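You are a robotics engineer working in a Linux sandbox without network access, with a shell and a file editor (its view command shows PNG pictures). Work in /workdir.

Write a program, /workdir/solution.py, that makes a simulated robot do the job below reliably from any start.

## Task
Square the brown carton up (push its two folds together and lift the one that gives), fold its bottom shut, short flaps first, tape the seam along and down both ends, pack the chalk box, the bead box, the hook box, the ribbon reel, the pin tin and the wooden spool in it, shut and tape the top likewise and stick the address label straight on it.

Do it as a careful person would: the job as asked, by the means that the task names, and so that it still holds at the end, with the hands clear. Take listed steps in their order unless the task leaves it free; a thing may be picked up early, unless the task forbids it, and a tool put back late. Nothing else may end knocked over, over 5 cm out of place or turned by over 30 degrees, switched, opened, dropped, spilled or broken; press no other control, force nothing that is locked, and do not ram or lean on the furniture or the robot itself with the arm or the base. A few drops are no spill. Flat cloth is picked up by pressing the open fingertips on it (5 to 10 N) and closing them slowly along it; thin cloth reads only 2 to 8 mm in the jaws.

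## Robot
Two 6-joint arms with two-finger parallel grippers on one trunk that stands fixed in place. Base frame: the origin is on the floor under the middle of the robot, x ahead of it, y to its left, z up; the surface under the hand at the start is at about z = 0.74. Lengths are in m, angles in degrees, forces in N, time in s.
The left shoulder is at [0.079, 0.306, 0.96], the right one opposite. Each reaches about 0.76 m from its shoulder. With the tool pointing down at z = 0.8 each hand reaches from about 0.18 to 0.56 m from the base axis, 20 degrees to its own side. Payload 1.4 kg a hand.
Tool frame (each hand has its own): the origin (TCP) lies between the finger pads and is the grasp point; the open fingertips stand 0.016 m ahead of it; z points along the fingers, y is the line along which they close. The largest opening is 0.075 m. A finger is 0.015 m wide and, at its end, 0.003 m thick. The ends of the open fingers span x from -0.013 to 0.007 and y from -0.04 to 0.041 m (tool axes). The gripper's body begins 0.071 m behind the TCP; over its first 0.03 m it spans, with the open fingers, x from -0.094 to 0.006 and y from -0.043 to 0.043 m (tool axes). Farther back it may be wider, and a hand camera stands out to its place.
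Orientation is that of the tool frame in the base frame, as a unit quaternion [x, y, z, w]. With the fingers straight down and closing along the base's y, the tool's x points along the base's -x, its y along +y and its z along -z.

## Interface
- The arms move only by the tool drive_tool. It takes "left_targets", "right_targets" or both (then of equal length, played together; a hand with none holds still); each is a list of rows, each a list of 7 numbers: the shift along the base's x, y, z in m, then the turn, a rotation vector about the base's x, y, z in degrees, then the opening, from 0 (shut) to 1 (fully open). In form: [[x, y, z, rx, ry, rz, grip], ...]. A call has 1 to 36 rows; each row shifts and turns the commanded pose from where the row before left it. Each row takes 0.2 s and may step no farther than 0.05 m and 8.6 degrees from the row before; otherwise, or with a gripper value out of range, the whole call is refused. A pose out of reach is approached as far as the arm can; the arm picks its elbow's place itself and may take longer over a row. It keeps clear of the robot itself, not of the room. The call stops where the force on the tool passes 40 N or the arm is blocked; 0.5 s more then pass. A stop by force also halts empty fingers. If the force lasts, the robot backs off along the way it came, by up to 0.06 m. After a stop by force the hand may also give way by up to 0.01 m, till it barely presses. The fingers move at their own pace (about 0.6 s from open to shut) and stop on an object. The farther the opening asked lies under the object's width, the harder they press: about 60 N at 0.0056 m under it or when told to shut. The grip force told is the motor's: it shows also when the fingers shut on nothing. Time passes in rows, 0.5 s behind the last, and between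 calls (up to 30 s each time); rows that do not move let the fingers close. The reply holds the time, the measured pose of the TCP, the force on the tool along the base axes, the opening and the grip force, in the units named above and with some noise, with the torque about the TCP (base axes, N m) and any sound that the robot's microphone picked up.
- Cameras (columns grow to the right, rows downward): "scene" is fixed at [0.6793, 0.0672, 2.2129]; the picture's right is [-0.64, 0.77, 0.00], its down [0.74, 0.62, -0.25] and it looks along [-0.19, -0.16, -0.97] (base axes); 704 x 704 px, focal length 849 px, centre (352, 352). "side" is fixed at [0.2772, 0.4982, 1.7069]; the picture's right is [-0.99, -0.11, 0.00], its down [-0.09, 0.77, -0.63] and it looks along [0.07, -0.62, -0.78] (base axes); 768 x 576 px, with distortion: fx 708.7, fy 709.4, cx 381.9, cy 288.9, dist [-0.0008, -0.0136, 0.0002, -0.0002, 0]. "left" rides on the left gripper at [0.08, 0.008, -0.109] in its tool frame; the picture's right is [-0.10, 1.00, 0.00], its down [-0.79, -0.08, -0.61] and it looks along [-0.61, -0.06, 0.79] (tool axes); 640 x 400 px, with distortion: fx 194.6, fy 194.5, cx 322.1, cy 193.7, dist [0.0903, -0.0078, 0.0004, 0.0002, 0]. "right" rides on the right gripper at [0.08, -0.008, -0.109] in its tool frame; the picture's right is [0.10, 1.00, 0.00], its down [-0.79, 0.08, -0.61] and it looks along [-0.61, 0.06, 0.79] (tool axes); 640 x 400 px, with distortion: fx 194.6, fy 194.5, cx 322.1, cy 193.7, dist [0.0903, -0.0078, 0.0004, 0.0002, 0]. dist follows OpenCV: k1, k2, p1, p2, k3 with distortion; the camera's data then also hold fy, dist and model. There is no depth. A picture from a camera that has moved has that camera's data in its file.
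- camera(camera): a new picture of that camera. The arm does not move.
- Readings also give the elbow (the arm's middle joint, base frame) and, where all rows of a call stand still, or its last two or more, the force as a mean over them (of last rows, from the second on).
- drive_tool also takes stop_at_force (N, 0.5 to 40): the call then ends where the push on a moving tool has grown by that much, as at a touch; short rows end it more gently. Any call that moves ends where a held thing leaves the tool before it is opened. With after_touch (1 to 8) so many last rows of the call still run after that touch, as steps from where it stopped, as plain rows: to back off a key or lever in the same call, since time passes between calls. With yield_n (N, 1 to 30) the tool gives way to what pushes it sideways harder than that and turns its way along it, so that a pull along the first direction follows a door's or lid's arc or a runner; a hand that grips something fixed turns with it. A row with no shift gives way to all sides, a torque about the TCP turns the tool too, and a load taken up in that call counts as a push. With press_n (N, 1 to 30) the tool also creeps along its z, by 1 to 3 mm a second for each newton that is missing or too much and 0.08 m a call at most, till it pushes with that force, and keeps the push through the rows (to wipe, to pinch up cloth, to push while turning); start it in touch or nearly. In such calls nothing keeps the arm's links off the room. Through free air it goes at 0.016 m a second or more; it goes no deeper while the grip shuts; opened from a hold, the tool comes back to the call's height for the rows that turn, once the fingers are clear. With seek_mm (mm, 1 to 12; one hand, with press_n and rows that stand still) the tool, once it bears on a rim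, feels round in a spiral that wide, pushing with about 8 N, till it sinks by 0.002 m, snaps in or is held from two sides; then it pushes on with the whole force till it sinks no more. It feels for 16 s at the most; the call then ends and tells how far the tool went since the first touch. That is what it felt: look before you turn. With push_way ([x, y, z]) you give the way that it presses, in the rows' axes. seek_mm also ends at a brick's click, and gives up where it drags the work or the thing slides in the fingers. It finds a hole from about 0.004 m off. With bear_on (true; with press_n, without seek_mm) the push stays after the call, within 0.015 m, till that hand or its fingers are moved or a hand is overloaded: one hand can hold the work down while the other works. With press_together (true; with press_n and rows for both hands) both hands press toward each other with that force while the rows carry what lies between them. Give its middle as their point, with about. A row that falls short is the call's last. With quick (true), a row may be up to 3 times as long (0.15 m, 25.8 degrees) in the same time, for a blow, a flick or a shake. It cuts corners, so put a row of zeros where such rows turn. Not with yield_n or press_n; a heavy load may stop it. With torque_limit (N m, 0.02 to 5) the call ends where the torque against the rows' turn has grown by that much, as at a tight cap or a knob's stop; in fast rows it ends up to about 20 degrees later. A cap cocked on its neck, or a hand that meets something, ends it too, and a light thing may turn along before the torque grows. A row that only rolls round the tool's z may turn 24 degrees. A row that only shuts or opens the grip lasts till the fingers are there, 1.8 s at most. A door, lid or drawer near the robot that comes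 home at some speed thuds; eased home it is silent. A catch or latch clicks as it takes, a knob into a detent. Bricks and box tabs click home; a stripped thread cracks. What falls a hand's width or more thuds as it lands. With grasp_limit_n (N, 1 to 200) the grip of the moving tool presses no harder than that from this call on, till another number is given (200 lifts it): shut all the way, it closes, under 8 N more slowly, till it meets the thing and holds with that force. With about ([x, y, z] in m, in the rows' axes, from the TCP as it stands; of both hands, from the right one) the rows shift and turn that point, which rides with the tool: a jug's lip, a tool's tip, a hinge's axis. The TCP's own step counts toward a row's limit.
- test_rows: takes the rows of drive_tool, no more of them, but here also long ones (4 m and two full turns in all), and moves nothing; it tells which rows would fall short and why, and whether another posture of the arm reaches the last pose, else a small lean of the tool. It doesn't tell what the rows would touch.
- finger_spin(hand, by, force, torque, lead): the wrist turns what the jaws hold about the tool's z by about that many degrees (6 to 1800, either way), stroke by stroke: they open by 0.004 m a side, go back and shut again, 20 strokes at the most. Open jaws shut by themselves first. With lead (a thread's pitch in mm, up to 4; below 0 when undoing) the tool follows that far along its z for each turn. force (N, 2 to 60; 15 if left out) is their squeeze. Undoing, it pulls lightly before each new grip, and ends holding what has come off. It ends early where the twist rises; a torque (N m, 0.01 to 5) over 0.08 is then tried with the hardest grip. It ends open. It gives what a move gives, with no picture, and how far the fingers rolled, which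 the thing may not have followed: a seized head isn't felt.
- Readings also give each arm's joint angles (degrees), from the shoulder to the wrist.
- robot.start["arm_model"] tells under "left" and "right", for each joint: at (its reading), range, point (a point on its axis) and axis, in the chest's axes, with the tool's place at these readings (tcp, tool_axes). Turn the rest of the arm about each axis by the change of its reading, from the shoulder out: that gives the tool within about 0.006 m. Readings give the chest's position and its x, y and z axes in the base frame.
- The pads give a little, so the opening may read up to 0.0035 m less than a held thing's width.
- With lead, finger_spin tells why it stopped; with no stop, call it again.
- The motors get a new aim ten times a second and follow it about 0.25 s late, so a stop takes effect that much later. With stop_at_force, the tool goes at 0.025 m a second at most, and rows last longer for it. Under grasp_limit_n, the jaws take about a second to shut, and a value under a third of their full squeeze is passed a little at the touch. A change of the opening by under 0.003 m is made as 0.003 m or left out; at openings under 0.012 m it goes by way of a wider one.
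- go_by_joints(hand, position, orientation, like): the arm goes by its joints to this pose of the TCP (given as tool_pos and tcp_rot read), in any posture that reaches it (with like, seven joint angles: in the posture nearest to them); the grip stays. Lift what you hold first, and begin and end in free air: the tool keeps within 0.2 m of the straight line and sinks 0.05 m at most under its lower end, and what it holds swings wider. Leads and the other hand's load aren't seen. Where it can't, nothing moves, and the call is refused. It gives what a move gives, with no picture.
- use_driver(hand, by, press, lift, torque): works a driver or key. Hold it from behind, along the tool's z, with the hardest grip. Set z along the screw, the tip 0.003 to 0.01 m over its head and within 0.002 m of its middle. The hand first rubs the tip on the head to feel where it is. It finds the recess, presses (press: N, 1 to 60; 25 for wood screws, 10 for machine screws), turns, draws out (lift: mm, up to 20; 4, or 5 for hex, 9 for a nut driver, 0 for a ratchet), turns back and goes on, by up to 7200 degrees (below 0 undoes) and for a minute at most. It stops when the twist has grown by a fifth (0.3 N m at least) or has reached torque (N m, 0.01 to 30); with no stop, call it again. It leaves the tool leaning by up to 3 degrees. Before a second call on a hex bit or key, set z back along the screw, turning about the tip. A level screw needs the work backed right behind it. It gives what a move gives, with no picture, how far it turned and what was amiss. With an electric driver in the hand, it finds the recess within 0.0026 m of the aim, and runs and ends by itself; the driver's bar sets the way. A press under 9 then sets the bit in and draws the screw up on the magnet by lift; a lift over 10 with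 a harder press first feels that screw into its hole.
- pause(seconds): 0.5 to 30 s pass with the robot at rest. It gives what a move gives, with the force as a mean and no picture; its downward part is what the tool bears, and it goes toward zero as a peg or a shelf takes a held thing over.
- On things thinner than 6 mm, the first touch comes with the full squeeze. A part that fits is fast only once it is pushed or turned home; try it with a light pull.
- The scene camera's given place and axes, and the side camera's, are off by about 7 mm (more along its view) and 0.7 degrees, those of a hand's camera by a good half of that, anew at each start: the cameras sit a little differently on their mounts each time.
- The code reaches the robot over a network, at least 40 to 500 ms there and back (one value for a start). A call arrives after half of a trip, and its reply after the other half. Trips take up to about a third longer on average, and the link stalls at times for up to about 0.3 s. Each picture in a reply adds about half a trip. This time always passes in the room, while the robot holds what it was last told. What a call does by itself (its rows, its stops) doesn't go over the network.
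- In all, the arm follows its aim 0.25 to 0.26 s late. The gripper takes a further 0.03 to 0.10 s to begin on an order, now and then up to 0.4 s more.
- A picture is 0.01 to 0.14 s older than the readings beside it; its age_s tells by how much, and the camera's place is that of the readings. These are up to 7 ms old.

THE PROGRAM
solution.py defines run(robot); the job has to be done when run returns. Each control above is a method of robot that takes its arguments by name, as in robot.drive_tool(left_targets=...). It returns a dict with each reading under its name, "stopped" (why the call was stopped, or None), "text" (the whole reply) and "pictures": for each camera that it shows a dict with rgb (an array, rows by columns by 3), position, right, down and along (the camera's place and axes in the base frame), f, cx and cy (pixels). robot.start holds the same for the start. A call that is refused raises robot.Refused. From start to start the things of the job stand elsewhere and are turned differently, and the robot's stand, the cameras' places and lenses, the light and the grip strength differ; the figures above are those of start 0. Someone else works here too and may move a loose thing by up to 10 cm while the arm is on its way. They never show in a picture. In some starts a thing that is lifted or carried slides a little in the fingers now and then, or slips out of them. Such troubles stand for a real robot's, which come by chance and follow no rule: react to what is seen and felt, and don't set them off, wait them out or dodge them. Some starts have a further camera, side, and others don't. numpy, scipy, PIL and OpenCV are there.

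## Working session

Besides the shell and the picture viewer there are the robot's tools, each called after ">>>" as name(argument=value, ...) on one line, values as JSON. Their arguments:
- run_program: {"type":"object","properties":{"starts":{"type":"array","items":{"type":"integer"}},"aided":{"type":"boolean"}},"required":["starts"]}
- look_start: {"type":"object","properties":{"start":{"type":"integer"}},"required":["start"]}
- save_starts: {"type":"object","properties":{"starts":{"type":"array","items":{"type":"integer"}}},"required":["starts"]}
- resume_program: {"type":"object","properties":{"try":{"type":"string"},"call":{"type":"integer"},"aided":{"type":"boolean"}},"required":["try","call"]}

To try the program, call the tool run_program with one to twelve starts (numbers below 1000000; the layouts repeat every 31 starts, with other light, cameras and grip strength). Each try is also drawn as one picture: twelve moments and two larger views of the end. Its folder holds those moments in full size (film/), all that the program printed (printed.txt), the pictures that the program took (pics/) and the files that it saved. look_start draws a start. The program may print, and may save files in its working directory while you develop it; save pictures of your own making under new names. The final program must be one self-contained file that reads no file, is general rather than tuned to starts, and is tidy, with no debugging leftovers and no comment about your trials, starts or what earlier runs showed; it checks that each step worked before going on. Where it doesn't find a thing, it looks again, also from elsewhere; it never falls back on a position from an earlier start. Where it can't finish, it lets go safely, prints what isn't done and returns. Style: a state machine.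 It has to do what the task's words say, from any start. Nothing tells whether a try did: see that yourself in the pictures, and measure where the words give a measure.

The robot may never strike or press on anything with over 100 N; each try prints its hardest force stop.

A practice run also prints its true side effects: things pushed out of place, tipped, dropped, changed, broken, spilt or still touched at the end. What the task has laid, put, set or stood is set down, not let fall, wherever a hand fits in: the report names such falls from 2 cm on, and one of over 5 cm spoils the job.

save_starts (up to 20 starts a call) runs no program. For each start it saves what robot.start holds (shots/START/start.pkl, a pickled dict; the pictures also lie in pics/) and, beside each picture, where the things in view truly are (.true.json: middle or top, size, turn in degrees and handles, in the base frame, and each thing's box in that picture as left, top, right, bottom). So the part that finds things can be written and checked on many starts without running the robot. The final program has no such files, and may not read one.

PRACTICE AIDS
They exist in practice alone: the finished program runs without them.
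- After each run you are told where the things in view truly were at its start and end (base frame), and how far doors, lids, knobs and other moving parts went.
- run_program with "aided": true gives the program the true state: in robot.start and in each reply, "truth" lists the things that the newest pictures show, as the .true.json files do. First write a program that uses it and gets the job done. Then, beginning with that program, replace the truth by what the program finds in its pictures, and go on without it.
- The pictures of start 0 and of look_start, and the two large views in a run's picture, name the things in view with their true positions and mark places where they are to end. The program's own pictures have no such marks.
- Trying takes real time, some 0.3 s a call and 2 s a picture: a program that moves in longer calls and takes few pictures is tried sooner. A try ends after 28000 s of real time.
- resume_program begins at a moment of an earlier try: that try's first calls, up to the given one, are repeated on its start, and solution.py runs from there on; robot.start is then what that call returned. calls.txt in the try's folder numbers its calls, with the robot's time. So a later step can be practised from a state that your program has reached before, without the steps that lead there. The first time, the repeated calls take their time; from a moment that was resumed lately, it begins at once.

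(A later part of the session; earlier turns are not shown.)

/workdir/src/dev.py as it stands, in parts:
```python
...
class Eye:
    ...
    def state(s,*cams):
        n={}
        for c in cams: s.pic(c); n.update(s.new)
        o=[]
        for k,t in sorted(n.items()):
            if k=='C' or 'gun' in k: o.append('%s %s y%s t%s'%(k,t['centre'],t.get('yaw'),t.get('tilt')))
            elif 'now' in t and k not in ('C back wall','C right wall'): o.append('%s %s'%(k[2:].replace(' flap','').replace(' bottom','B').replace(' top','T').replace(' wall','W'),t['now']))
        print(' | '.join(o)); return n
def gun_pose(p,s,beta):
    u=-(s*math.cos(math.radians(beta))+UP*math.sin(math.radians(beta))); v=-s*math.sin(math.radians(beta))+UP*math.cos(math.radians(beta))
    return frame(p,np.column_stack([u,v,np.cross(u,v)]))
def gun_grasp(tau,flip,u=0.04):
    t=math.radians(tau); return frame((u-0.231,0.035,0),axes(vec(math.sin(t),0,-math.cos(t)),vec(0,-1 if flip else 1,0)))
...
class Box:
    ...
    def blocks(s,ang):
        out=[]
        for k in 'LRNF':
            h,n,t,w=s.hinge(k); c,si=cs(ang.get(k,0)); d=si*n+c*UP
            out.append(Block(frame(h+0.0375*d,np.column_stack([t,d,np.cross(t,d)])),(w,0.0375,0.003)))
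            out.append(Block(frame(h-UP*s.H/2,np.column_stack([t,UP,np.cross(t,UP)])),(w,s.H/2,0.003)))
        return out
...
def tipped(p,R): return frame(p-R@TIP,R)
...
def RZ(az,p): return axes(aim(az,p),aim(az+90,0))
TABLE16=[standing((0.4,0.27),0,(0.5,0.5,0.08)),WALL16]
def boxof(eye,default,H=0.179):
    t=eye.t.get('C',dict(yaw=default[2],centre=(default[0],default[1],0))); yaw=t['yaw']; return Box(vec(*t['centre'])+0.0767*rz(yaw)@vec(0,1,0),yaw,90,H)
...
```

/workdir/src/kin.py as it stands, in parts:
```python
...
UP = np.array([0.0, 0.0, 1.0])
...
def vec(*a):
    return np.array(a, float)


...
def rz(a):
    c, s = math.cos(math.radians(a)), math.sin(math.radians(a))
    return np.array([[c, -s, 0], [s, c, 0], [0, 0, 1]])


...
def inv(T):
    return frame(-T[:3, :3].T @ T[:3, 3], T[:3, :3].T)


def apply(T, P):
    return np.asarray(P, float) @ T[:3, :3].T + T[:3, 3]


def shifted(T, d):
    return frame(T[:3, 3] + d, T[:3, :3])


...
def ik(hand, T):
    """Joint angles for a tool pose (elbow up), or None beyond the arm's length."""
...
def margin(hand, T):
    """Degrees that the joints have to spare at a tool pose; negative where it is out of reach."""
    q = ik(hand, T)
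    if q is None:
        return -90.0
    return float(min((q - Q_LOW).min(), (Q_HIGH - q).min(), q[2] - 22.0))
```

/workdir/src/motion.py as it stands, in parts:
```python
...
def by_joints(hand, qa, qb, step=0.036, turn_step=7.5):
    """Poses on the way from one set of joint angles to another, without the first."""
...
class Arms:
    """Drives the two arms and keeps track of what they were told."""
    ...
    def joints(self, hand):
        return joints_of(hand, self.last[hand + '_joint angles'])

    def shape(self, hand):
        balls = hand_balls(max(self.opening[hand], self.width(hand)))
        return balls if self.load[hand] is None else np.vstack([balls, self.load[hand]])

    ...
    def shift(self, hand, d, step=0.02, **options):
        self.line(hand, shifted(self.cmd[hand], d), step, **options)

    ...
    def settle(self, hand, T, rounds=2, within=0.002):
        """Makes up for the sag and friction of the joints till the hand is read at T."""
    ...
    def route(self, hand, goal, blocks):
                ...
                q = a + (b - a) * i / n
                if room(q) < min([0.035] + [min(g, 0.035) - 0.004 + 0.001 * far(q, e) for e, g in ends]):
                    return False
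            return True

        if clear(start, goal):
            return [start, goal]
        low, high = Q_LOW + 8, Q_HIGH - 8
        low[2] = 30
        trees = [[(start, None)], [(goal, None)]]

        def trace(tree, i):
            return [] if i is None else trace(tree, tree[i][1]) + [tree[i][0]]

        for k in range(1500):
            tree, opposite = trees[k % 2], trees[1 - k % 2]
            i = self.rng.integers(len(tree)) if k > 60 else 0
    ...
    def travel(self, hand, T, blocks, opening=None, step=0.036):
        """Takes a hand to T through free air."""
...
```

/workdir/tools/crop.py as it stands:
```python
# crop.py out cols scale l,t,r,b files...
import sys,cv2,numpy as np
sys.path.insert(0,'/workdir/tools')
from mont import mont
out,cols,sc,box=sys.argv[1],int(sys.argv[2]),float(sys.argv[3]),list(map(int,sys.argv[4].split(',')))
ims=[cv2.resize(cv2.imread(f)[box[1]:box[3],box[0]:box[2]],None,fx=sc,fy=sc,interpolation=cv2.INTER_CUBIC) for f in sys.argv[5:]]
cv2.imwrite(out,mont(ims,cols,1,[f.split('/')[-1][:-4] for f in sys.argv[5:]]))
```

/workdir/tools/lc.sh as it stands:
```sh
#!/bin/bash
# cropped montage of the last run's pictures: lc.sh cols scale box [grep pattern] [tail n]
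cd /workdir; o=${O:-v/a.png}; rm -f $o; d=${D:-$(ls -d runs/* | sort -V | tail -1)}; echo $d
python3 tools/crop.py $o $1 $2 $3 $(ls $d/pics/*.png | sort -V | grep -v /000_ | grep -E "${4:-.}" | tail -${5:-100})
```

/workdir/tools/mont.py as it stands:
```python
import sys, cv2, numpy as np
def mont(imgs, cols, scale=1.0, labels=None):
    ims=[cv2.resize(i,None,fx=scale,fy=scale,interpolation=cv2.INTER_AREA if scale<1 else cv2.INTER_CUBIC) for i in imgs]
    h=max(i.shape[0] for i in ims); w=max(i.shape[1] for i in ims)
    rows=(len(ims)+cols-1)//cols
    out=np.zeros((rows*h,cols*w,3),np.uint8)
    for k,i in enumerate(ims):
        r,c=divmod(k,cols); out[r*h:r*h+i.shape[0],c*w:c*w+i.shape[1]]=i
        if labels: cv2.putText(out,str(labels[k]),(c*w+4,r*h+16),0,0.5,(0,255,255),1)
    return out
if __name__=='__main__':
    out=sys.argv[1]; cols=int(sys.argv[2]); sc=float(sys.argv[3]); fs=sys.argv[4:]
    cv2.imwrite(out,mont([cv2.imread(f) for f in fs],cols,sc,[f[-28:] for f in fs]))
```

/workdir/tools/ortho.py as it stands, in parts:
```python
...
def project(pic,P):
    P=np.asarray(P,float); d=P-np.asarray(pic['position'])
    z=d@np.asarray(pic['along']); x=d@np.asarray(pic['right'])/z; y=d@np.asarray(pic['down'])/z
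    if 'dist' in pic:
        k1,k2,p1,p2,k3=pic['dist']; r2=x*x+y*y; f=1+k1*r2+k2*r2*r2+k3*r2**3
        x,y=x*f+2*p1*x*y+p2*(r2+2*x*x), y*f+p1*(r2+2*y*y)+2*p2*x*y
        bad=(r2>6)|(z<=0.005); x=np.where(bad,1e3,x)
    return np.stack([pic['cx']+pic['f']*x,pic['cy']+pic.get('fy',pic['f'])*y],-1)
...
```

View /workdir/v/a.png

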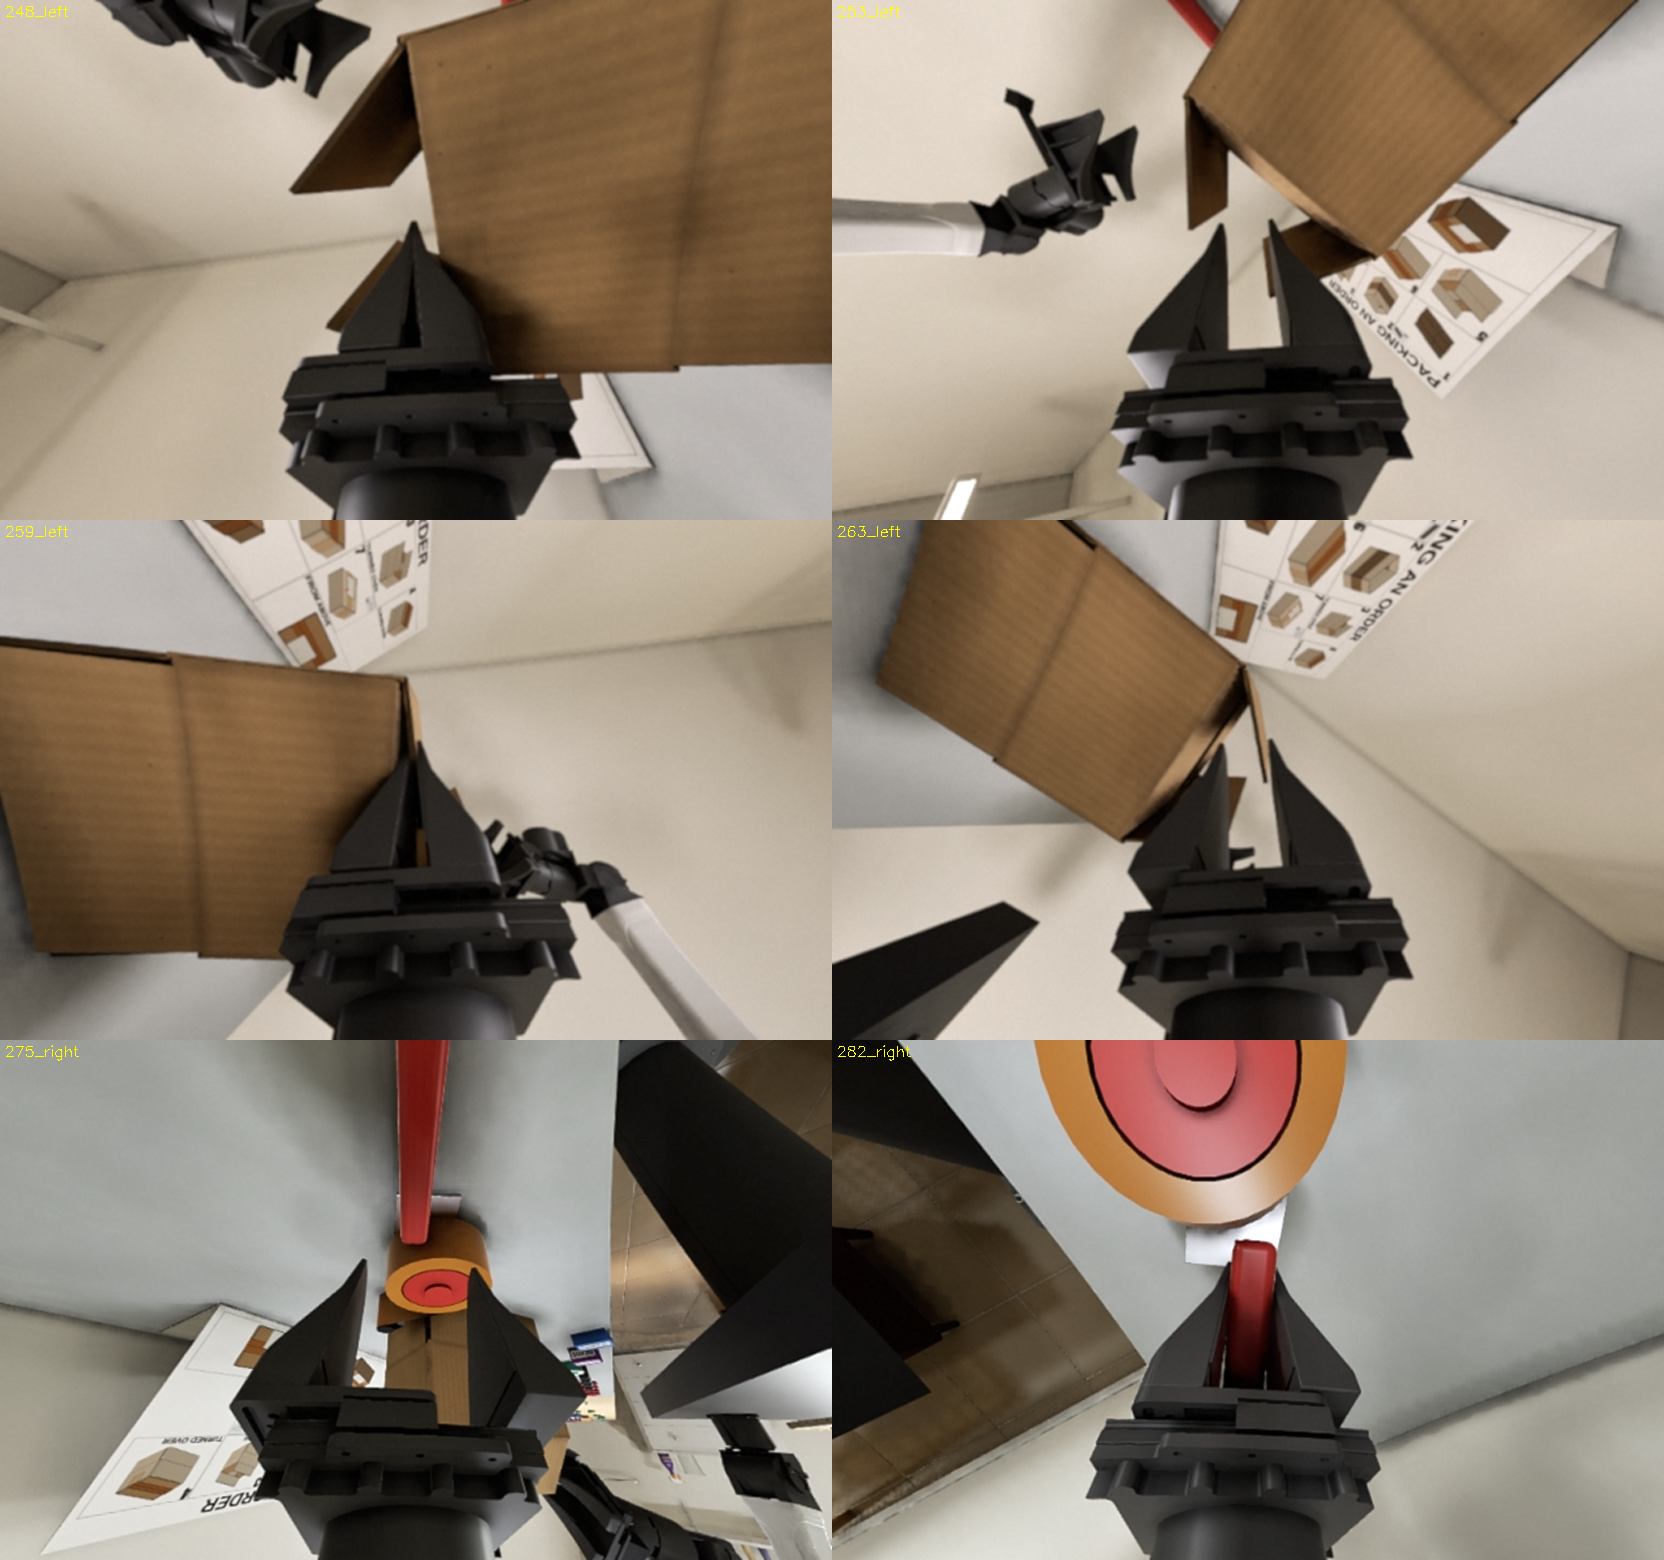

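```bash
cd /workdir; cat > v/g1.py <<'E'
import json,glob,sys,pickle
sys.path.insert(0,'tools'); sys.path.insert(0,'src')
from ortho import *
from kin import *
out=[]
for s in range(31):
    st=pickle.load(open(f'shots/{s}/start.pkl','rb')); g=None
    for f in glob.glob(f'shots/{s}/pics/*.true.json'):
        for x in json.load(open(f))['things']:
            if 'gun' in x['name']: g=x
    if not g: continue
    hp=vec(*g['centre'])+rz(g['yaw'])@vec(-0.0937,-0.0165,0)
    P=hp+rz(g['yaw'])@vec(0.2,-0.02,0)
    for c,p in st['pictures'].items():
        uv=project(p,P); d=np.linalg.norm(P-p['position']); H,W=p['rgb'].shape[:2]; r=0.07*p['f']/d
        if r<uv[0]<W-r and r<uv[1]<H-r: out.append((r,s,c,cv2.resize(p['rgb'][int(uv[1]-r):int(uv[1]+r),int(uv[0]-r):int(uv[0]+r),::-1],(300,300),interpolation=cv2.INTER_CUBIC)))
out.sort(key=lambda x:-x[0]); out=out[:20]
cv2.imwrite('v/a.png',mont([o[3] for o in out],5,1,['%d %s'%o[1:3] for o in out])); print(g)
E
python3 v/g1.py
```

```text
Traceback (most recent call last):
  File "/workdir/v/g1.py", line 18, in <module>
    cv2.imwrite('v/a.png',mont([o[3] for o in out],5,1,['%d %s'%o[1:3] for o in out])); print(g)
                          ~~~~^^^^^^^^^^^^^^^^^^^^^^^^^^^^^^^^^^^^^^^^^^^^^^^^^^^^^^^
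  File "/workdir/tools/mont.py", line 4, in mont
    h=max(i.shape[0] for i in ims); w=max(i.shape[1] for i in ims)
ValueError: max() iterable argument is empty
```

View /workdir/v/a.png

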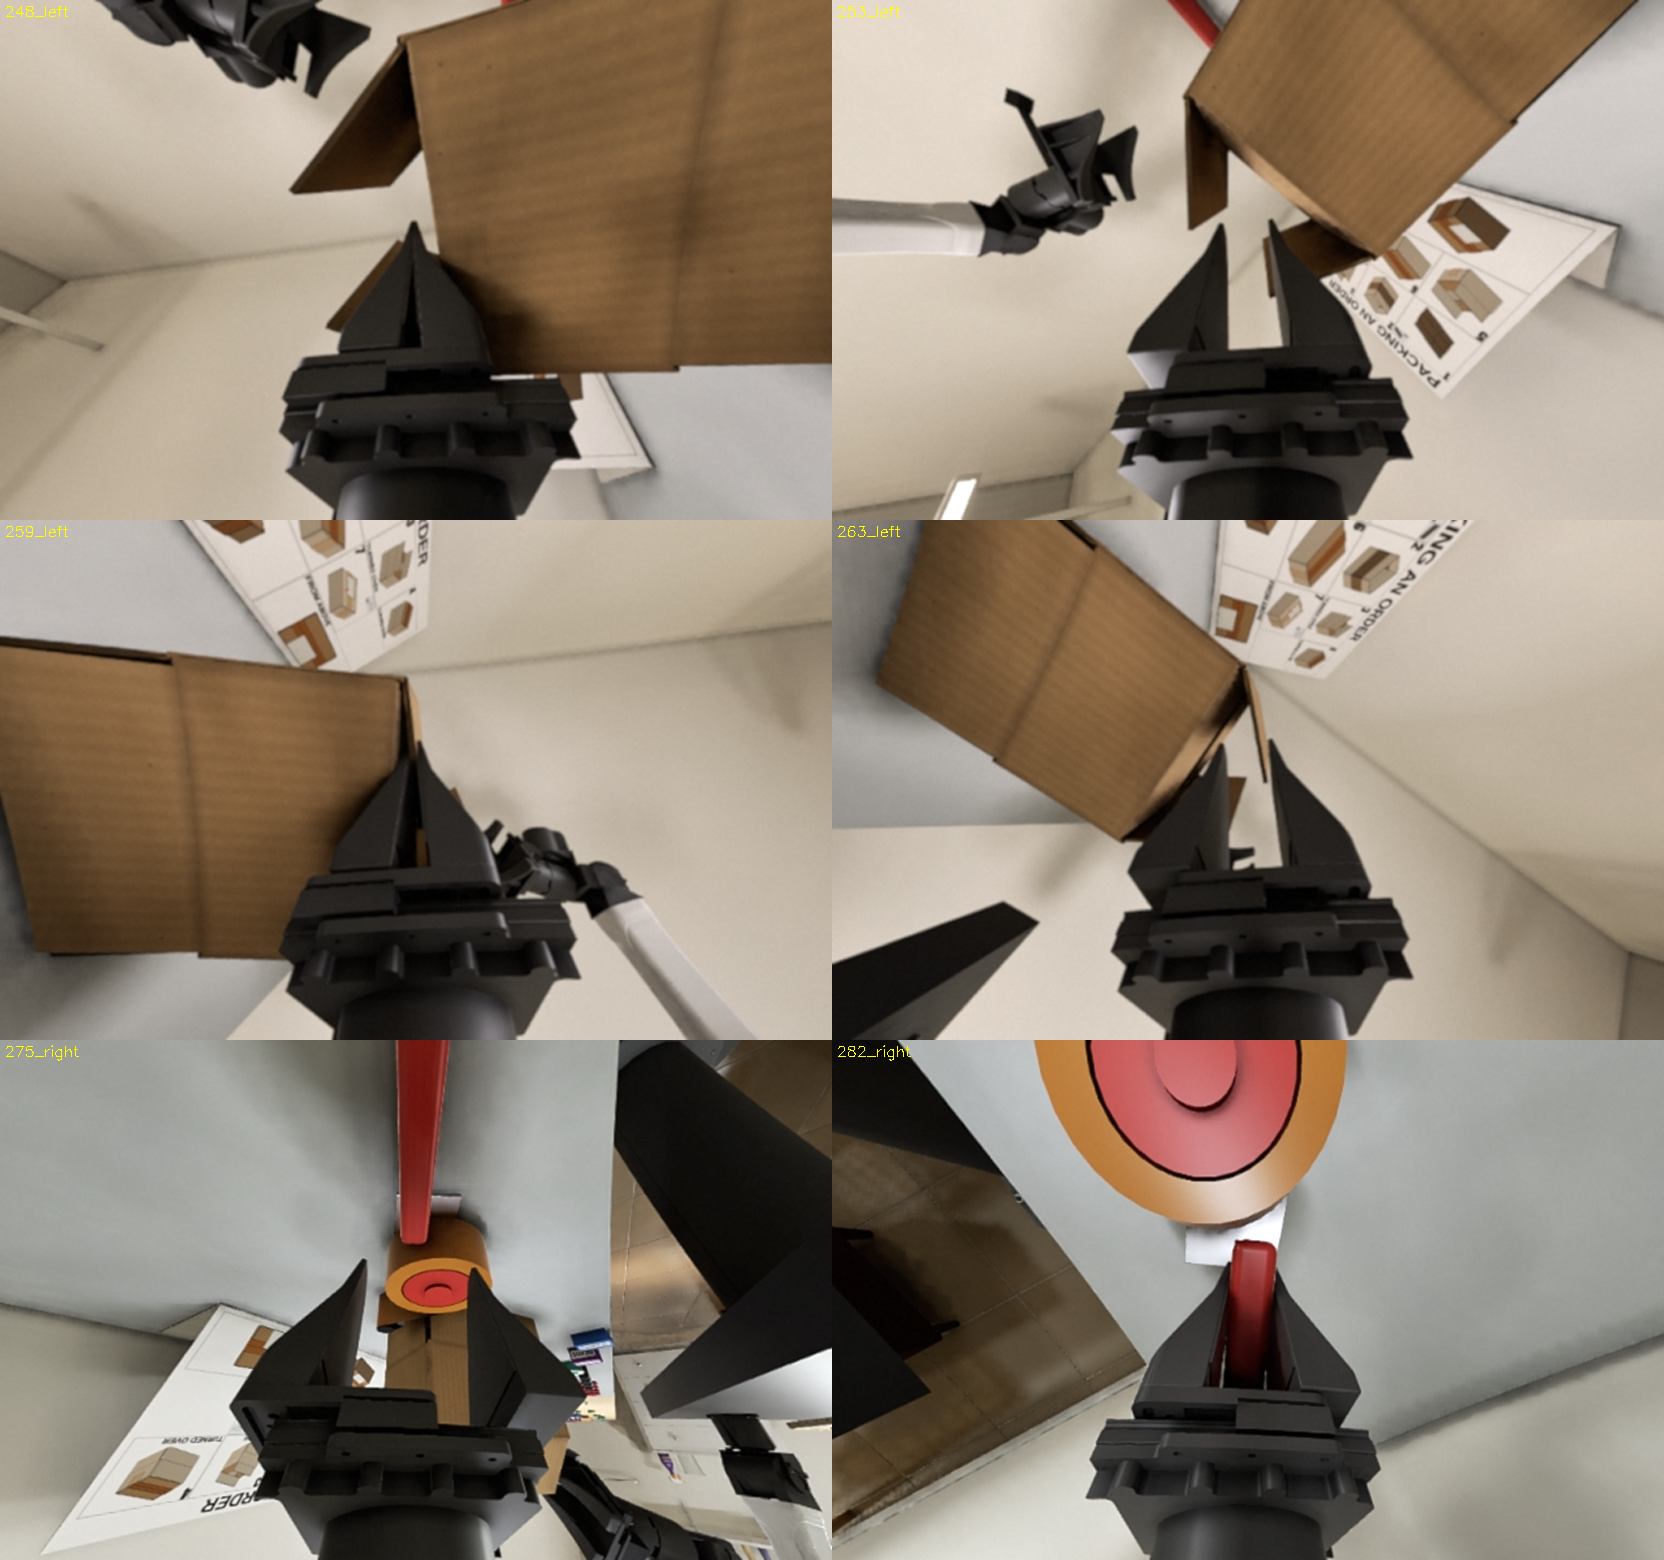

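```bash
cd /workdir; cat > solution.py <<'E'
import sys; sys.path.insert(0,'/workdir/src')
from dev import *
def run(robot):
    a=Arms(robot); eye=Eye(robot); D=(0.408,-0.196,-57); h='right'; a.opening[h]=0
    B=boxof(eye,D); top=B.c+UP*B.H; s=-B.e
    W=gun_pose(top+0.16*B.e-0.03*UP,s,88)@gun_grasp(25,1,0.04); print(margin(h,W),ik(h,W),file=sys.stderr)
    a.shift(h,0.22*UP)
    a.run({h:by_joints(h,a.joints(h),ik(h,shifted(W,0.13*UP)),0.02,5)})
    R=RZ(B.yaw,40); L=tipped(top-0.07*B.e+0.075*UP-0.003*B.f,R)
    a.travel('left',L,B.blocks(dict(L=90,R=90,F=42,N=36))+TABLE16,0.075); a.settle('left',L)
    eye.state('left','right','side','scene')
E
python3 tools/dry.py 049
```

```text
49.44101618160412 [-11.37801359  16.77634014  82.80064114  23.1152499   38.55898382
 -24.01019167]
Traceback (most recent call last):
  File "/workdir/tools/dry.py", line 40, in <module>
    f=Fake(); runpy.run_path('/workdir/solution.py')['run'](f); print('DRY ok',f.n,'calls',round(f.t),'s',file=sys.stderr)
              ~~~~~~~~~~~~~~~~~~~~~~~~~~~~~~~~~~~~~~~~~~~~~^^^
  File "/workdir/solution.py", line 7, in run
    a.shift(h,0.22*UP)
    ~~~~~~~^^^^^^^^^^^
  File "/workdir/src/motion.py", line 100, in shift
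    self.line(hand, shifted(self.cmd[hand], d), step, **options)
    ~~~~~~~~~^^^^^^^^^^^^^^^^^^^^^^^^^^^^^^^^^^^^^^^^^^^^^^^^^^^
  File "/workdir/src/motion.py", line 97, in line
    self.run({hand: between(self.cmd[hand], T, step)}, None if opening is None else {hand: opening}, **options)
    ~~~~~~~~^^^^^^^^^^^^^^^^^^^^^^^^^^^^^^^^^^^^^^^^^^^^^^^^^^^^^^^^^^^^^^^^^^^^^^^^^^^^^^^^^^^^^^^^^^^^^^^^^^^
  File "/workdir/src/motion.py", line 92, in run
    stop = self.play(paths, openings, **options)
  File "/workdir/src/motion.py", line 79, in play
    self.last = self.robot.drive_tool(**rows, **options)
                ~~~~~~~~~~~~~~~~~~~~~^^^^^^^^^^^^^^^^^^^
  File "/workdir/tools/dry.py", line 32, in drive_tool
    m=margin(h,s.T[h]); assert m>0,('margin',s.n,h,m,ik(h,s.T[h]))
                               ^^^
AssertionError: ('margin', 1, 'right', -4.276251498009486, array([-41.62823476,  25.55142956,  66.38339189,  92.2762515 ,
        22.19498948,  78.50514658]))
```

>>> resume_program(try="049_start16", call=239, aided=true)

```text
start 16: the program crashed; ended at 414 s after 2 calls; force stops 0; side effects: np gun is still touched; picture: runs/050_start16/film.png
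truly, at the start (base frame, m): brown carton middle [0.431, -0.122, 0.742], turned -86.0 degrees; chalk box middle [0.266, 0.022, 0.752], turned -166.0 degrees; brown carton inside top [0.387, -0.125, 0.818], turned -86.0 degrees; bead box middle [0.279, 0.111, 0.757], turned 15.0 degrees; hook box middle [0.496, 0.079, 0.75], turned 34.0 degrees; ribbon reel middle [0.31, 0.235, 0.754], turned 18.0 degrees; pin tin middle [0.382, 0.17, 0.753], turned -86.0 degrees; wooden spool middle [0.418, 0.228, 0.76], turned -174.0 degrees; address label middle [0.594, 0.14, 0.815], turned -86.0 degrees; brown carton left bottom flap middle [0.344, -0.093, 0.748], turned to 0.0 degrees (shut 90.0, open 0.0); brown carton front bottom flap middle [0.343, -0.128, 0.742], turned to 0.0 degrees (shut 90.0, open 0.0); spool rod middle [0.377, 0.305, 0.794], turned -86.0 degrees; brown carton left wall middle [0.429, -0.087, 0.748], turned to 2.0 degrees (shut 90.0, open 0.0); brown carton back bottom flap middle [0.353, -0.278, 0.751], turned to 0.0 degrees (shut 90.0, open 0.0); cone holder middle [0.284, 0.294, 0.757], turned -86.0 degrees; spool rod middle [0.418, 0.308, 0.794], turned -86.0 degrees
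truly, at the end (base frame, m): brown carton middle [0.408, -0.196, 0.866], turned -57.0 degrees; chalk box middle [0.266, 0.022, 0.752], turned -166.0 degrees; brown carton inside top [0.472, -0.155, 0.911], turned -57.0 degrees; bead box middle [0.279, 0.111, 0.757], turned 15.0 degrees; hook box middle [0.496, 0.079, 0.75], turned 34.0 degrees; ribbon reel middle [0.31, 0.235, 0.754], turned 18.0 degrees; pin tin middle [0.382, 0.17, 0.753], turned -86.0 degrees; wooden spool middle [0.418, 0.228, 0.76], turned -174.0 degrees; address label middle [0.594, 0.14, 0.815], turned -86.0 degrees; red tape gun middle [0.409, -0.405, 1.016], turned 60.0 degrees; brown carton left bottom flap middle [0.432, -0.09, 0.914], turned to 88.4 degrees (shut 90.0, open 0.0); brown carton left wall middle [0.41, -0.058, 0.866], turned to 92.1 degrees (shut 90.0, open 0.0); brown carton back bottom flap middle [0.512, -0.122, 0.945], turned to 42.4 degrees (shut 90.0, open 0.0); brown carton back wall middle [0.534, -0.108, 0.866], turned to 87.9 degrees (shut 90.0, open 0.0); brown carton front bottom flap middle [0.427, -0.184, 0.948], turned to 36.2 degrees (shut 90.0, open 0.0); brown carton left top flap middle [0.41, -0.058, 0.782], turned to 0.0 degrees (shut 90.0, open 0.0)
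truly, parts that move: brown carton left bottom flap turns from 90 (shut) to 0 (open) degrees: 0 at the start, 0 to 88.9 on the way, 88.4 at the end; brown carton front bottom flap turns from 90 (shut) to 0 (open) degrees: 0 at the start, 0 to 38.1 on the way, 36.2 at the end; brown carton left wall turns from 90 (shut) to 0 (open) degrees: 2 at the start, 2 to 92.3 on the way, 92.1 at the end; brown carton back bottom flap turns from 90 (shut) to 0 (open) degrees: 0 at the start, 0 to 80.1 on the way, 42.4 at the end; brown carton left top flap turns from 90 (shut) to 0 (open) degrees: 0 at the start, 0 to 0 on the way, 0 at the end; brown carton back wall turns from 90 (shut) to 0 (open) degrees: 92.6 at the start, 87.7 to 92.6 on the way, 87.9 at the end; brown carton right bottom flap turns from 90 (shut) to 0 (open) degrees: 91.6 at the start, 91.5 to 91.6 on the way, 91.5 at the end
49.44101618160412 [-11.37801359  16.77634014  82.80064114  23.1152499   38.55898382
 -24.01019167]
Traceback (most recent call last):
  File "solution.py", line 7, in run
    a.shift(h,0.22*UP)
    ~~~~~~~^^^^^^^^^^^
  File "/workdir/src/motion.py", line 100, in shift
    self.line(hand, shifted(self.cmd[hand], d), step, **options)
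    ~~~~~~~~~^^^^^^^^^^^^^^^^^^^^^^^^^^^^^^^^^^^^^^^^^^^^^^^^^^^
  File "/workdir/src/motion.py", line 97, in line
    self.run({hand: between(self.cmd[hand], T, step)}, None if opening is None else {hand: opening}, **options)
    ~~~~~~~~^^^^^^^^^^^^^^^^^^^^^^^^^^^^^^^^^^^^^^^^^^^^^^^^^^^^^^^^^^^^^^^^^^^^^^^^^^^^^^^^^^^^^^^^^^^^^^^^^^^
  File "/workdir/src/motion.py", line 94, in run
    raise Trouble(stop)
motion.Trouble: right hand out of reach, approached as far as the arm can: row 10 (row 10: joint 4 at its end (1 is at the shoulder); short by 0.021 m and 0.0 degrees)
```

```bash
cd /workdir; tail -5 runs/050_start16/calls.txt; tools/lc.sh 2 1.0 0,0,768,576
```

```text
237 406.4 s drive_tool
238 407.8 s drive_tool
239 410.2 s drive_tool
240 411.4 s pause
241 414.2 s drive_tool
runs/050_start16ls: cannot access 'runs/050_start16/pics/*.png': No such file or directory
Traceback (most recent call last):
  File "/workdir/tools/crop.py", line 7, in <module>
    cv2.imwrite(out,mont(ims,cols,1,[f.split('/')[-1][:-4] for f in sys.argv[5:]]))
                    ~~~~^^^^^^^^^^^^^^^^^^^^^^^^^^^^^^^^^^^^^^^^^^^^^^^^^^^^^^^^^^
  File "/workdir/tools/mont.py", line 4, in mont
    h=max(i.shape[0] for i in ims); w=max(i.shape[1] for i in ims)
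ValueError: max() iterable argument is empty
```

View /workdir/v/a.png

```text
The path /workdir/v/a.png does not exist. Please provide a valid path.
```

```bash
cd /workdir; cat >> src/dev.py <<'E'
GUNB=np.array([[u-0.231,v+0.035,0,r] for u,v,r in [(-0.05,0,0.018),(-0.02,0,0.018),(0.01,0,0.018),(0.06,0.005,0.028),(0.1,0.025,0.035),(0.125,0.05,0.035),(0.125,0,0.035),(0.15,0.025,0.035),(0.19,-0.015,0.03),(0.228,-0.03,0.03)]])
def gun_load(G): return np.column_stack([apply(inv(G),GUNB[:,:3]),GUNB[:,3]])
E
sed -i 's/^    a.shift(h,0.22\*UP)/    a.load[h]=gun_load(gun_grasp(25,1,0.04))/; s/^    a.run({h:by_joints.*/    a.travel(h,shifted(W,0.1*UP),solid(B),step=0.025)/' solution.py; python3 tools/dry.py 049
```

```text
49.44101618160412 [-11.37801359  16.77634014  82.80064114  23.1152499   38.55898382
 -24.01019167]
DRY ok 3 calls 17 s
```

>>> resume_program(try="049_start16", call=239, aided=true)

```text
start 16: the program crashed; ended at 421 s after 3 calls; force stops 0; side effects: np gun is still touched; picture: runs/051_start16/film.png
truly, at the start (base frame, m): brown carton middle [0.431, -0.122, 0.742], turned -86.0 degrees; chalk box middle [0.266, 0.022, 0.752], turned -166.0 degrees; brown carton inside top [0.387, -0.125, 0.818], turned -86.0 degrees; bead box middle [0.279, 0.111, 0.757], turned 15.0 degrees; hook box middle [0.496, 0.079, 0.75], turned 34.0 degrees; ribbon reel middle [0.31, 0.235, 0.754], turned 18.0 degrees; pin tin middle [0.382, 0.17, 0.753], turned -86.0 degrees; wooden spool middle [0.418, 0.228, 0.76], turned -174.0 degrees; address label middle [0.594, 0.14, 0.815], turned -86.0 degrees; brown carton left bottom flap middle [0.344, -0.093, 0.748], turned to 0.0 degrees (shut 90.0, open 0.0); brown carton front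 bottom flap middle [0.343, -0.128, 0.742], turned to 0.0 degrees (shut 90.0, open 0.0); spool rod middle [0.377, 0.305, 0.794], turned -86.0 degrees; brown carton left wall middle [0.429, -0.087, 0.748], turned to 2.0 degrees (shut 90.0, open 0.0); brown carton back bottom flap middle [0.353, -0.278, 0.751], turned to 0.0 degrees (shut 90.0, open 0.0); cone holder middle [0.284, 0.294, 0.757], turned -86.0 degrees; spool rod middle [0.418, 0.308, 0.794], turned -86.0 degrees
truly, at the end (base frame, m): brown carton middle [0.408, -0.196, 0.866], turned -57.0 degrees; chalk box middle [0.266, 0.022, 0.752], turned -166.0 degrees; brown carton inside top [0.472, -0.155, 0.911], turned -57.0 degrees; bead box middle [0.279, 0.111, 0.757], turned 15.0 degrees; hook box middle [0.496, 0.079, 0.75], turned 34.0 degrees; ribbon reel middle [0.31, 0.235, 0.754], turned 18.0 degrees; pin tin middle [0.382, 0.17, 0.753], turned -86.0 degrees; wooden spool middle [0.418, 0.228, 0.76], turned -174.0 degrees; address label middle [0.594, 0.14, 0.815], turned -86.0 degrees; red tape gun middle [0.487, -0.315, 1.196], turned 125.0 degrees; brown carton left bottom flap middle [0.432, -0.09, 0.914], turned to 88.4 degrees (shut 90.0, open 0.0); brown carton left wall middle [0.41, -0.058, 0.866], turned to 92.1 degrees (shut 90.0, open 0.0); brown carton back bottom flap middle [0.512, -0.122, 0.945], turned to 42.4 degrees (shut 90.0, open 0.0); brown carton back wall middle [0.534, -0.108, 0.866], turned to 87.9 degrees (shut 90.0, open 0.0); brown carton front bottom flap middle [0.427, -0.184, 0.948], turned to 36.2 degrees (shut 90.0, open 0.0); brown carton left top flap middle [0.41, -0.058, 0.782], turned to 0.0 degrees (shut 90.0, open 0.0)
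truly, parts that move: brown carton left bottom flap turns from 90 (shut) to 0 (open) degrees: 0 at the start, 0 to 88.4 on the way, 88.4 at the end; brown carton front bottom flap turns from 90 (shut) to 0 (open) degrees: 0 at the start, 0 to 36.2 on the way, 36.2 at the end; brown carton left wall turns from 90 (shut) to 0 (open) degrees: 2 at the start, 2 to 92.1 on the way, 92.1 at the end; brown carton back bottom flap turns from 90 (shut) to 0 (open) degrees: 0 at the start, 0 to 42.4 on the way, 42.4 at the end; brown carton back wall turns from 90 (shut) to 0 (open) degrees: 87.9 at the start, 87.9 to 87.9 on the way, 87.9 at the end; brown carton left top flap turns from 90 (shut) to 0 (open) degrees: 0 at the start, 0 to 0 on the way, 0 at the end
49.44101618160412 [-11.37801359  16.77634014  82.80064114  23.1152499   38.55898382
 -24.01019167]
Traceback (most recent call last):
  File "solution.py", line 8, in run
    a.travel(h,shifted(W,0.1*UP),solid(B),step=0.025)
    ~~~~~~~~^^^^^^^^^^^^^^^^^^^^^^^^^^^^^^^^^^^^^^^^^
  File "/workdir/src/motion.py", line 186, in travel
    self.run({hand: path[1:]})
    ~~~~~~~~^^^^^^^^^^^^^^^^^^
  File "/workdir/src/motion.py", line 94, in run
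    raise Trouble(stop)
motion.Trouble: right hand out of reach, approached as far as the arm can: row 1 (row 1: the arm can't take that pose from this posture; short by 0.012 m and 5.0 degrees)
```

```bash
cd /workdir; tail -6 runs/051_start16/calls.txt; tools/lc.sh 2 1.0 0,0,768,576
```

```text
237 406.4 s drive_tool
238 407.8 s drive_tool
239 410.2 s drive_tool
240 411.4 s pause
241 419.4 s drive_tool
242 420.4 s drive_tool
runs/051_start16ls: cannot access 'runs/051_start16/pics/*.png': No such file or directory
Traceback (most recent call last):
  File "/workdir/tools/crop.py", line 7, in <module>
    cv2.imwrite(out,mont(ims,cols,1,[f.split('/')[-1][:-4] for f in sys.argv[5:]]))
                    ~~~~^^^^^^^^^^^^^^^^^^^^^^^^^^^^^^^^^^^^^^^^^^^^^^^^^^^^^^^^^^
  File "/workdir/tools/mont.py", line 4, in mont
    h=max(i.shape[0] for i in ims); w=max(i.shape[1] for i in ims)
ValueError: max() iterable argument is empty
```

View /workdir/v/a.png

```text
The path /workdir/v/a.png does not exist. Please provide a valid path.
```

```bash
cd /workdir; tail -48 runs/051_start16/log.txt | grep -v -E "^left|chest"; cat > v/t7.py <<'E'
import sys; sys.path.insert(0,'src')
from dev import *
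import motion
old=Arms.route
def r(s,*a):
    w=old(s,*a); print([np.round(q) for q in w],file=sys.stderr); return w
Arms.route=r
sys.argv=['','049']; exec(open('tools/dry.py').read())
E
python3 v/t7.py
```

```text
time_s: 419.4
right_tool_pos: [0.4882, -0.3064, 1.2595]
right_tcp_rot: [-0.074, 0.854, 0.165, 0.487]
right_force: [1.1, -1.0, -3.3]
right_torque: [0.04, -0.01, -0.05]
right_grip_width: 0.0218
right_grasp_force: 53.4
right_joint angles: [-11.9, 26.6, 0.0, 16.5, 80.2, 59.2, -4.9]
right_elbow: [0.1949, -0.3281, 1.1961]
right joints allow a turn about the tool's z of: [0.0, 0.0]

time_s: 420.4
right_tool_pos: [0.4886, -0.3066, 1.2586]
right_tcp_rot: [-0.074, 0.855, 0.165, 0.486]
right_force: [0.8, 0.4, -3.7]
right_torque: [0.03, -0.03, -0.02]
right_grip_width: 0.0218
right_grasp_force: 52.8
right_joint angles: [-11.9, 26.6, 0.0, 16.7, 80.2, 59.2, -4.9]
right_elbow: [0.1949, -0.3281, 1.1961]
right hand out of reach, approached as far as the arm can: row 1 (row 1: the arm can't take that pose from this posture; short by 0.012 m and 5.0 degrees)
right joints allow a turn about the tool's z of: [120.0, -110.0]
49.44101618160412 [-11.37801359  16.77634014  82.80064114  23.1152499   38.55898382
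 -24.01019167]
[array([-42.,  33., 102.,  49.,  22.,  79.]), array([-28.,  24.,  77.,  43.,  23.,  87.]), array([ -8.,  11.,  30.,  68.,  37., -35.]), array([-11.,  25.,  47.,  51.,  39., -24.])]
[array([-49.,   8., 137., -40.,   8.,  45.]), array([ -8., -15., 125.,   0., -25.,  51.]), array([-44.,  24.,  82.,  25., -10.,   8.])]
DRY ok 3 calls 17 s
```

```bash
cd /workdir; sed -i 's/low\[2\] = 30/low[2] = 48/' src/motion.py; sed -i 's/shifted(W,0.1\*UP)/shifted(W,0.06*UP+0.02*B.e)/' solution.py; python3 v/t7.py
```

```text
49.44101618160412 [-11.37801359  16.77634014  82.80064114  23.1152499   38.55898382
 -24.01019167]
[array([-42.,  33., 102.,  49.,  22.,  79.]), array([-28.,  24.,  77.,  43.,  23.,  87.]), array([-31.,  10.,  52.,  34.,  41., -34.]), array([-13.,  24.,  59.,  41.,  40., -25.])]
[array([-49.,   8., 137., -40.,   8.,  45.]), array([-57.,  -2., 134., -21.,  21.,  14.]), array([-48.,  13.,  78.,  17., -10.,  -7.]), array([-44.,  24.,  82.,  25., -10.,   8.])]
DRY ok 3 calls 17 s
```

>>> resume_program(try="049_start16", call=239, aided=true)

```text
start 16: the program ran to its end; ended at 432 s after 9 calls; force stops 0; side effects: np gun is still touched; np carton front bottom is still touched; picture: runs/052_start16/film.png
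truly, at the start (base frame, m): brown carton middle [0.431, -0.122, 0.742], turned -86.0 degrees; chalk box middle [0.266, 0.022, 0.752], turned -166.0 degrees; brown carton inside top [0.387, -0.125, 0.818], turned -86.0 degrees; bead box middle [0.279, 0.111, 0.757], turned 15.0 degrees; hook box middle [0.496, 0.079, 0.75], turned 34.0 degrees; ribbon reel middle [0.31, 0.235, 0.754], turned 18.0 degrees; pin tin middle [0.382, 0.17, 0.753], turned -86.0 degrees; wooden spool middle [0.418, 0.228, 0.76], turned -174.0 degrees; address label middle [0.594, 0.14, 0.815], turned -86.0 degrees; brown carton left bottom flap middle [0.344, -0.093, 0.748], turned to 0.0 degrees (shut 90.0, open 0.0); brown carton front bottom flap middle [0.343, -0.128, 0.742], turned to 0.0 degrees (shut 90.0, open 0.0); spool rod middle [0.377, 0.305, 0.794], turned -86.0 degrees; brown carton left wall middle [0.429, -0.087, 0.748], turned to 2.0 degrees (shut 90.0, open 0.0); brown carton back bottom flap middle [0.353, -0.278, 0.751], turned to 0.0 degrees (shut 90.0, open 0.0); cone holder middle [0.284, 0.294, 0.757], turned -86.0 degrees; spool rod middle [0.418, 0.308, 0.794], turned -86.0 degrees
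truly, at the end (base frame, m): brown carton middle [0.406, -0.197, 0.866], turned -57.0 degrees; chalk box middle [0.266, 0.022, 0.752], turned -166.0 degrees; brown carton inside top [0.47, -0.156, 0.912], turned -57.0 degrees; bead box middle [0.279, 0.111, 0.757], turned 15.0 degrees; hook box middle [0.496, 0.079, 0.75], turned 34.0 degrees; ribbon reel middle [0.31, 0.235, 0.754], turned 18.0 degrees; pin tin middle [0.382, 0.17, 0.753], turned -86.0 degrees; wooden spool middle [0.418, 0.228, 0.76], turned -174.0 degrees; address label middle [0.594, 0.14, 0.815], turned -86.0 degrees; red tape gun middle [0.587, -0.339, 1.082], turned -173.0 degrees; brown carton left bottom flap middle [0.43, -0.094, 0.917], turned to 86.0 degrees (shut 90.0, open 0.0); brown carton back bottom flap middle [0.513, -0.129, 0.947], turned to 42.4 degrees (shut 90.0, open 0.0); brown carton front bottom flap middle [0.425, -0.185, 0.948], turned to 37.8 degrees (shut 90.0, open 0.0); brown carton left wall middle [0.41, -0.062, 0.867], turned to 89.7 degrees (shut 90.0, open 0.0); brown carton back wall middle [0.535, -0.114, 0.868], turned to 90.3 degrees (shut 90.0, open 0.0); brown carton right bottom flap middle [0.511, -0.218, 0.913], turned to 91.5 degrees (shut 90.0, open 0.0)
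truly, parts that move: brown carton left bottom flap turns from 90 (shut) to 0 (open) degrees: 0 at the start, 0 to 88.4 on the way, 86 at the end; brown carton front bottom flap turns from 90 (shut) to 0 (open) degrees: 0 at the start, 0 to 37.8 on the way, 37.8 at the end; brown carton left wall turns from 90 (shut) to 0 (open) degrees: 2 at the start, 2 to 92.1 on the way, 89.7 at the end; brown carton back bottom flap turns from 90 (shut) to 0 (open) degrees: 0 at the start, 0 to 42.4 on the way, 42.4 at the end; brown carton back wall turns from 90 (shut) to 0 (open) degrees: 87.9 at the start, 87.9 to 90.3 on the way, 90.3 at the end; brown carton left top flap turns from 90 (shut) to 0 (open) degrees: 0 at the start, 0 to 0 on the way, 0 at the end; brown carton right bottom flap turns from 90 (shut) to 0 (open) degrees: 91.5 at the start, 91.5 to 91.5 on the way, 91.5 at the end
49.44101618160412 [-11.37801359  16.77634014  82.80064114  23.1152499   38.55898382
 -24.01019167]
C [0.406, -0.197, 0.866] y-57.0 t89 | backB 42.4 | frontB 37.8 | leftB 86.0 | leftW 89.7 | rightB 91.5 | red tape gun [0.587, -0.339, 1.082] y-173.0 t86
```

```bash
cd /workdir; tail -6 runs/052_start16/calls.txt; tools/lc.sh 2 1.0 0,0,768,576
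```

```text
243 428.9 s drive_tool
244 429.8 s drive_tool
245 430.1 s camera
246 430.5 s camera
247 430.9 s camera
248 431.2 s camera
runs/052_start16
```

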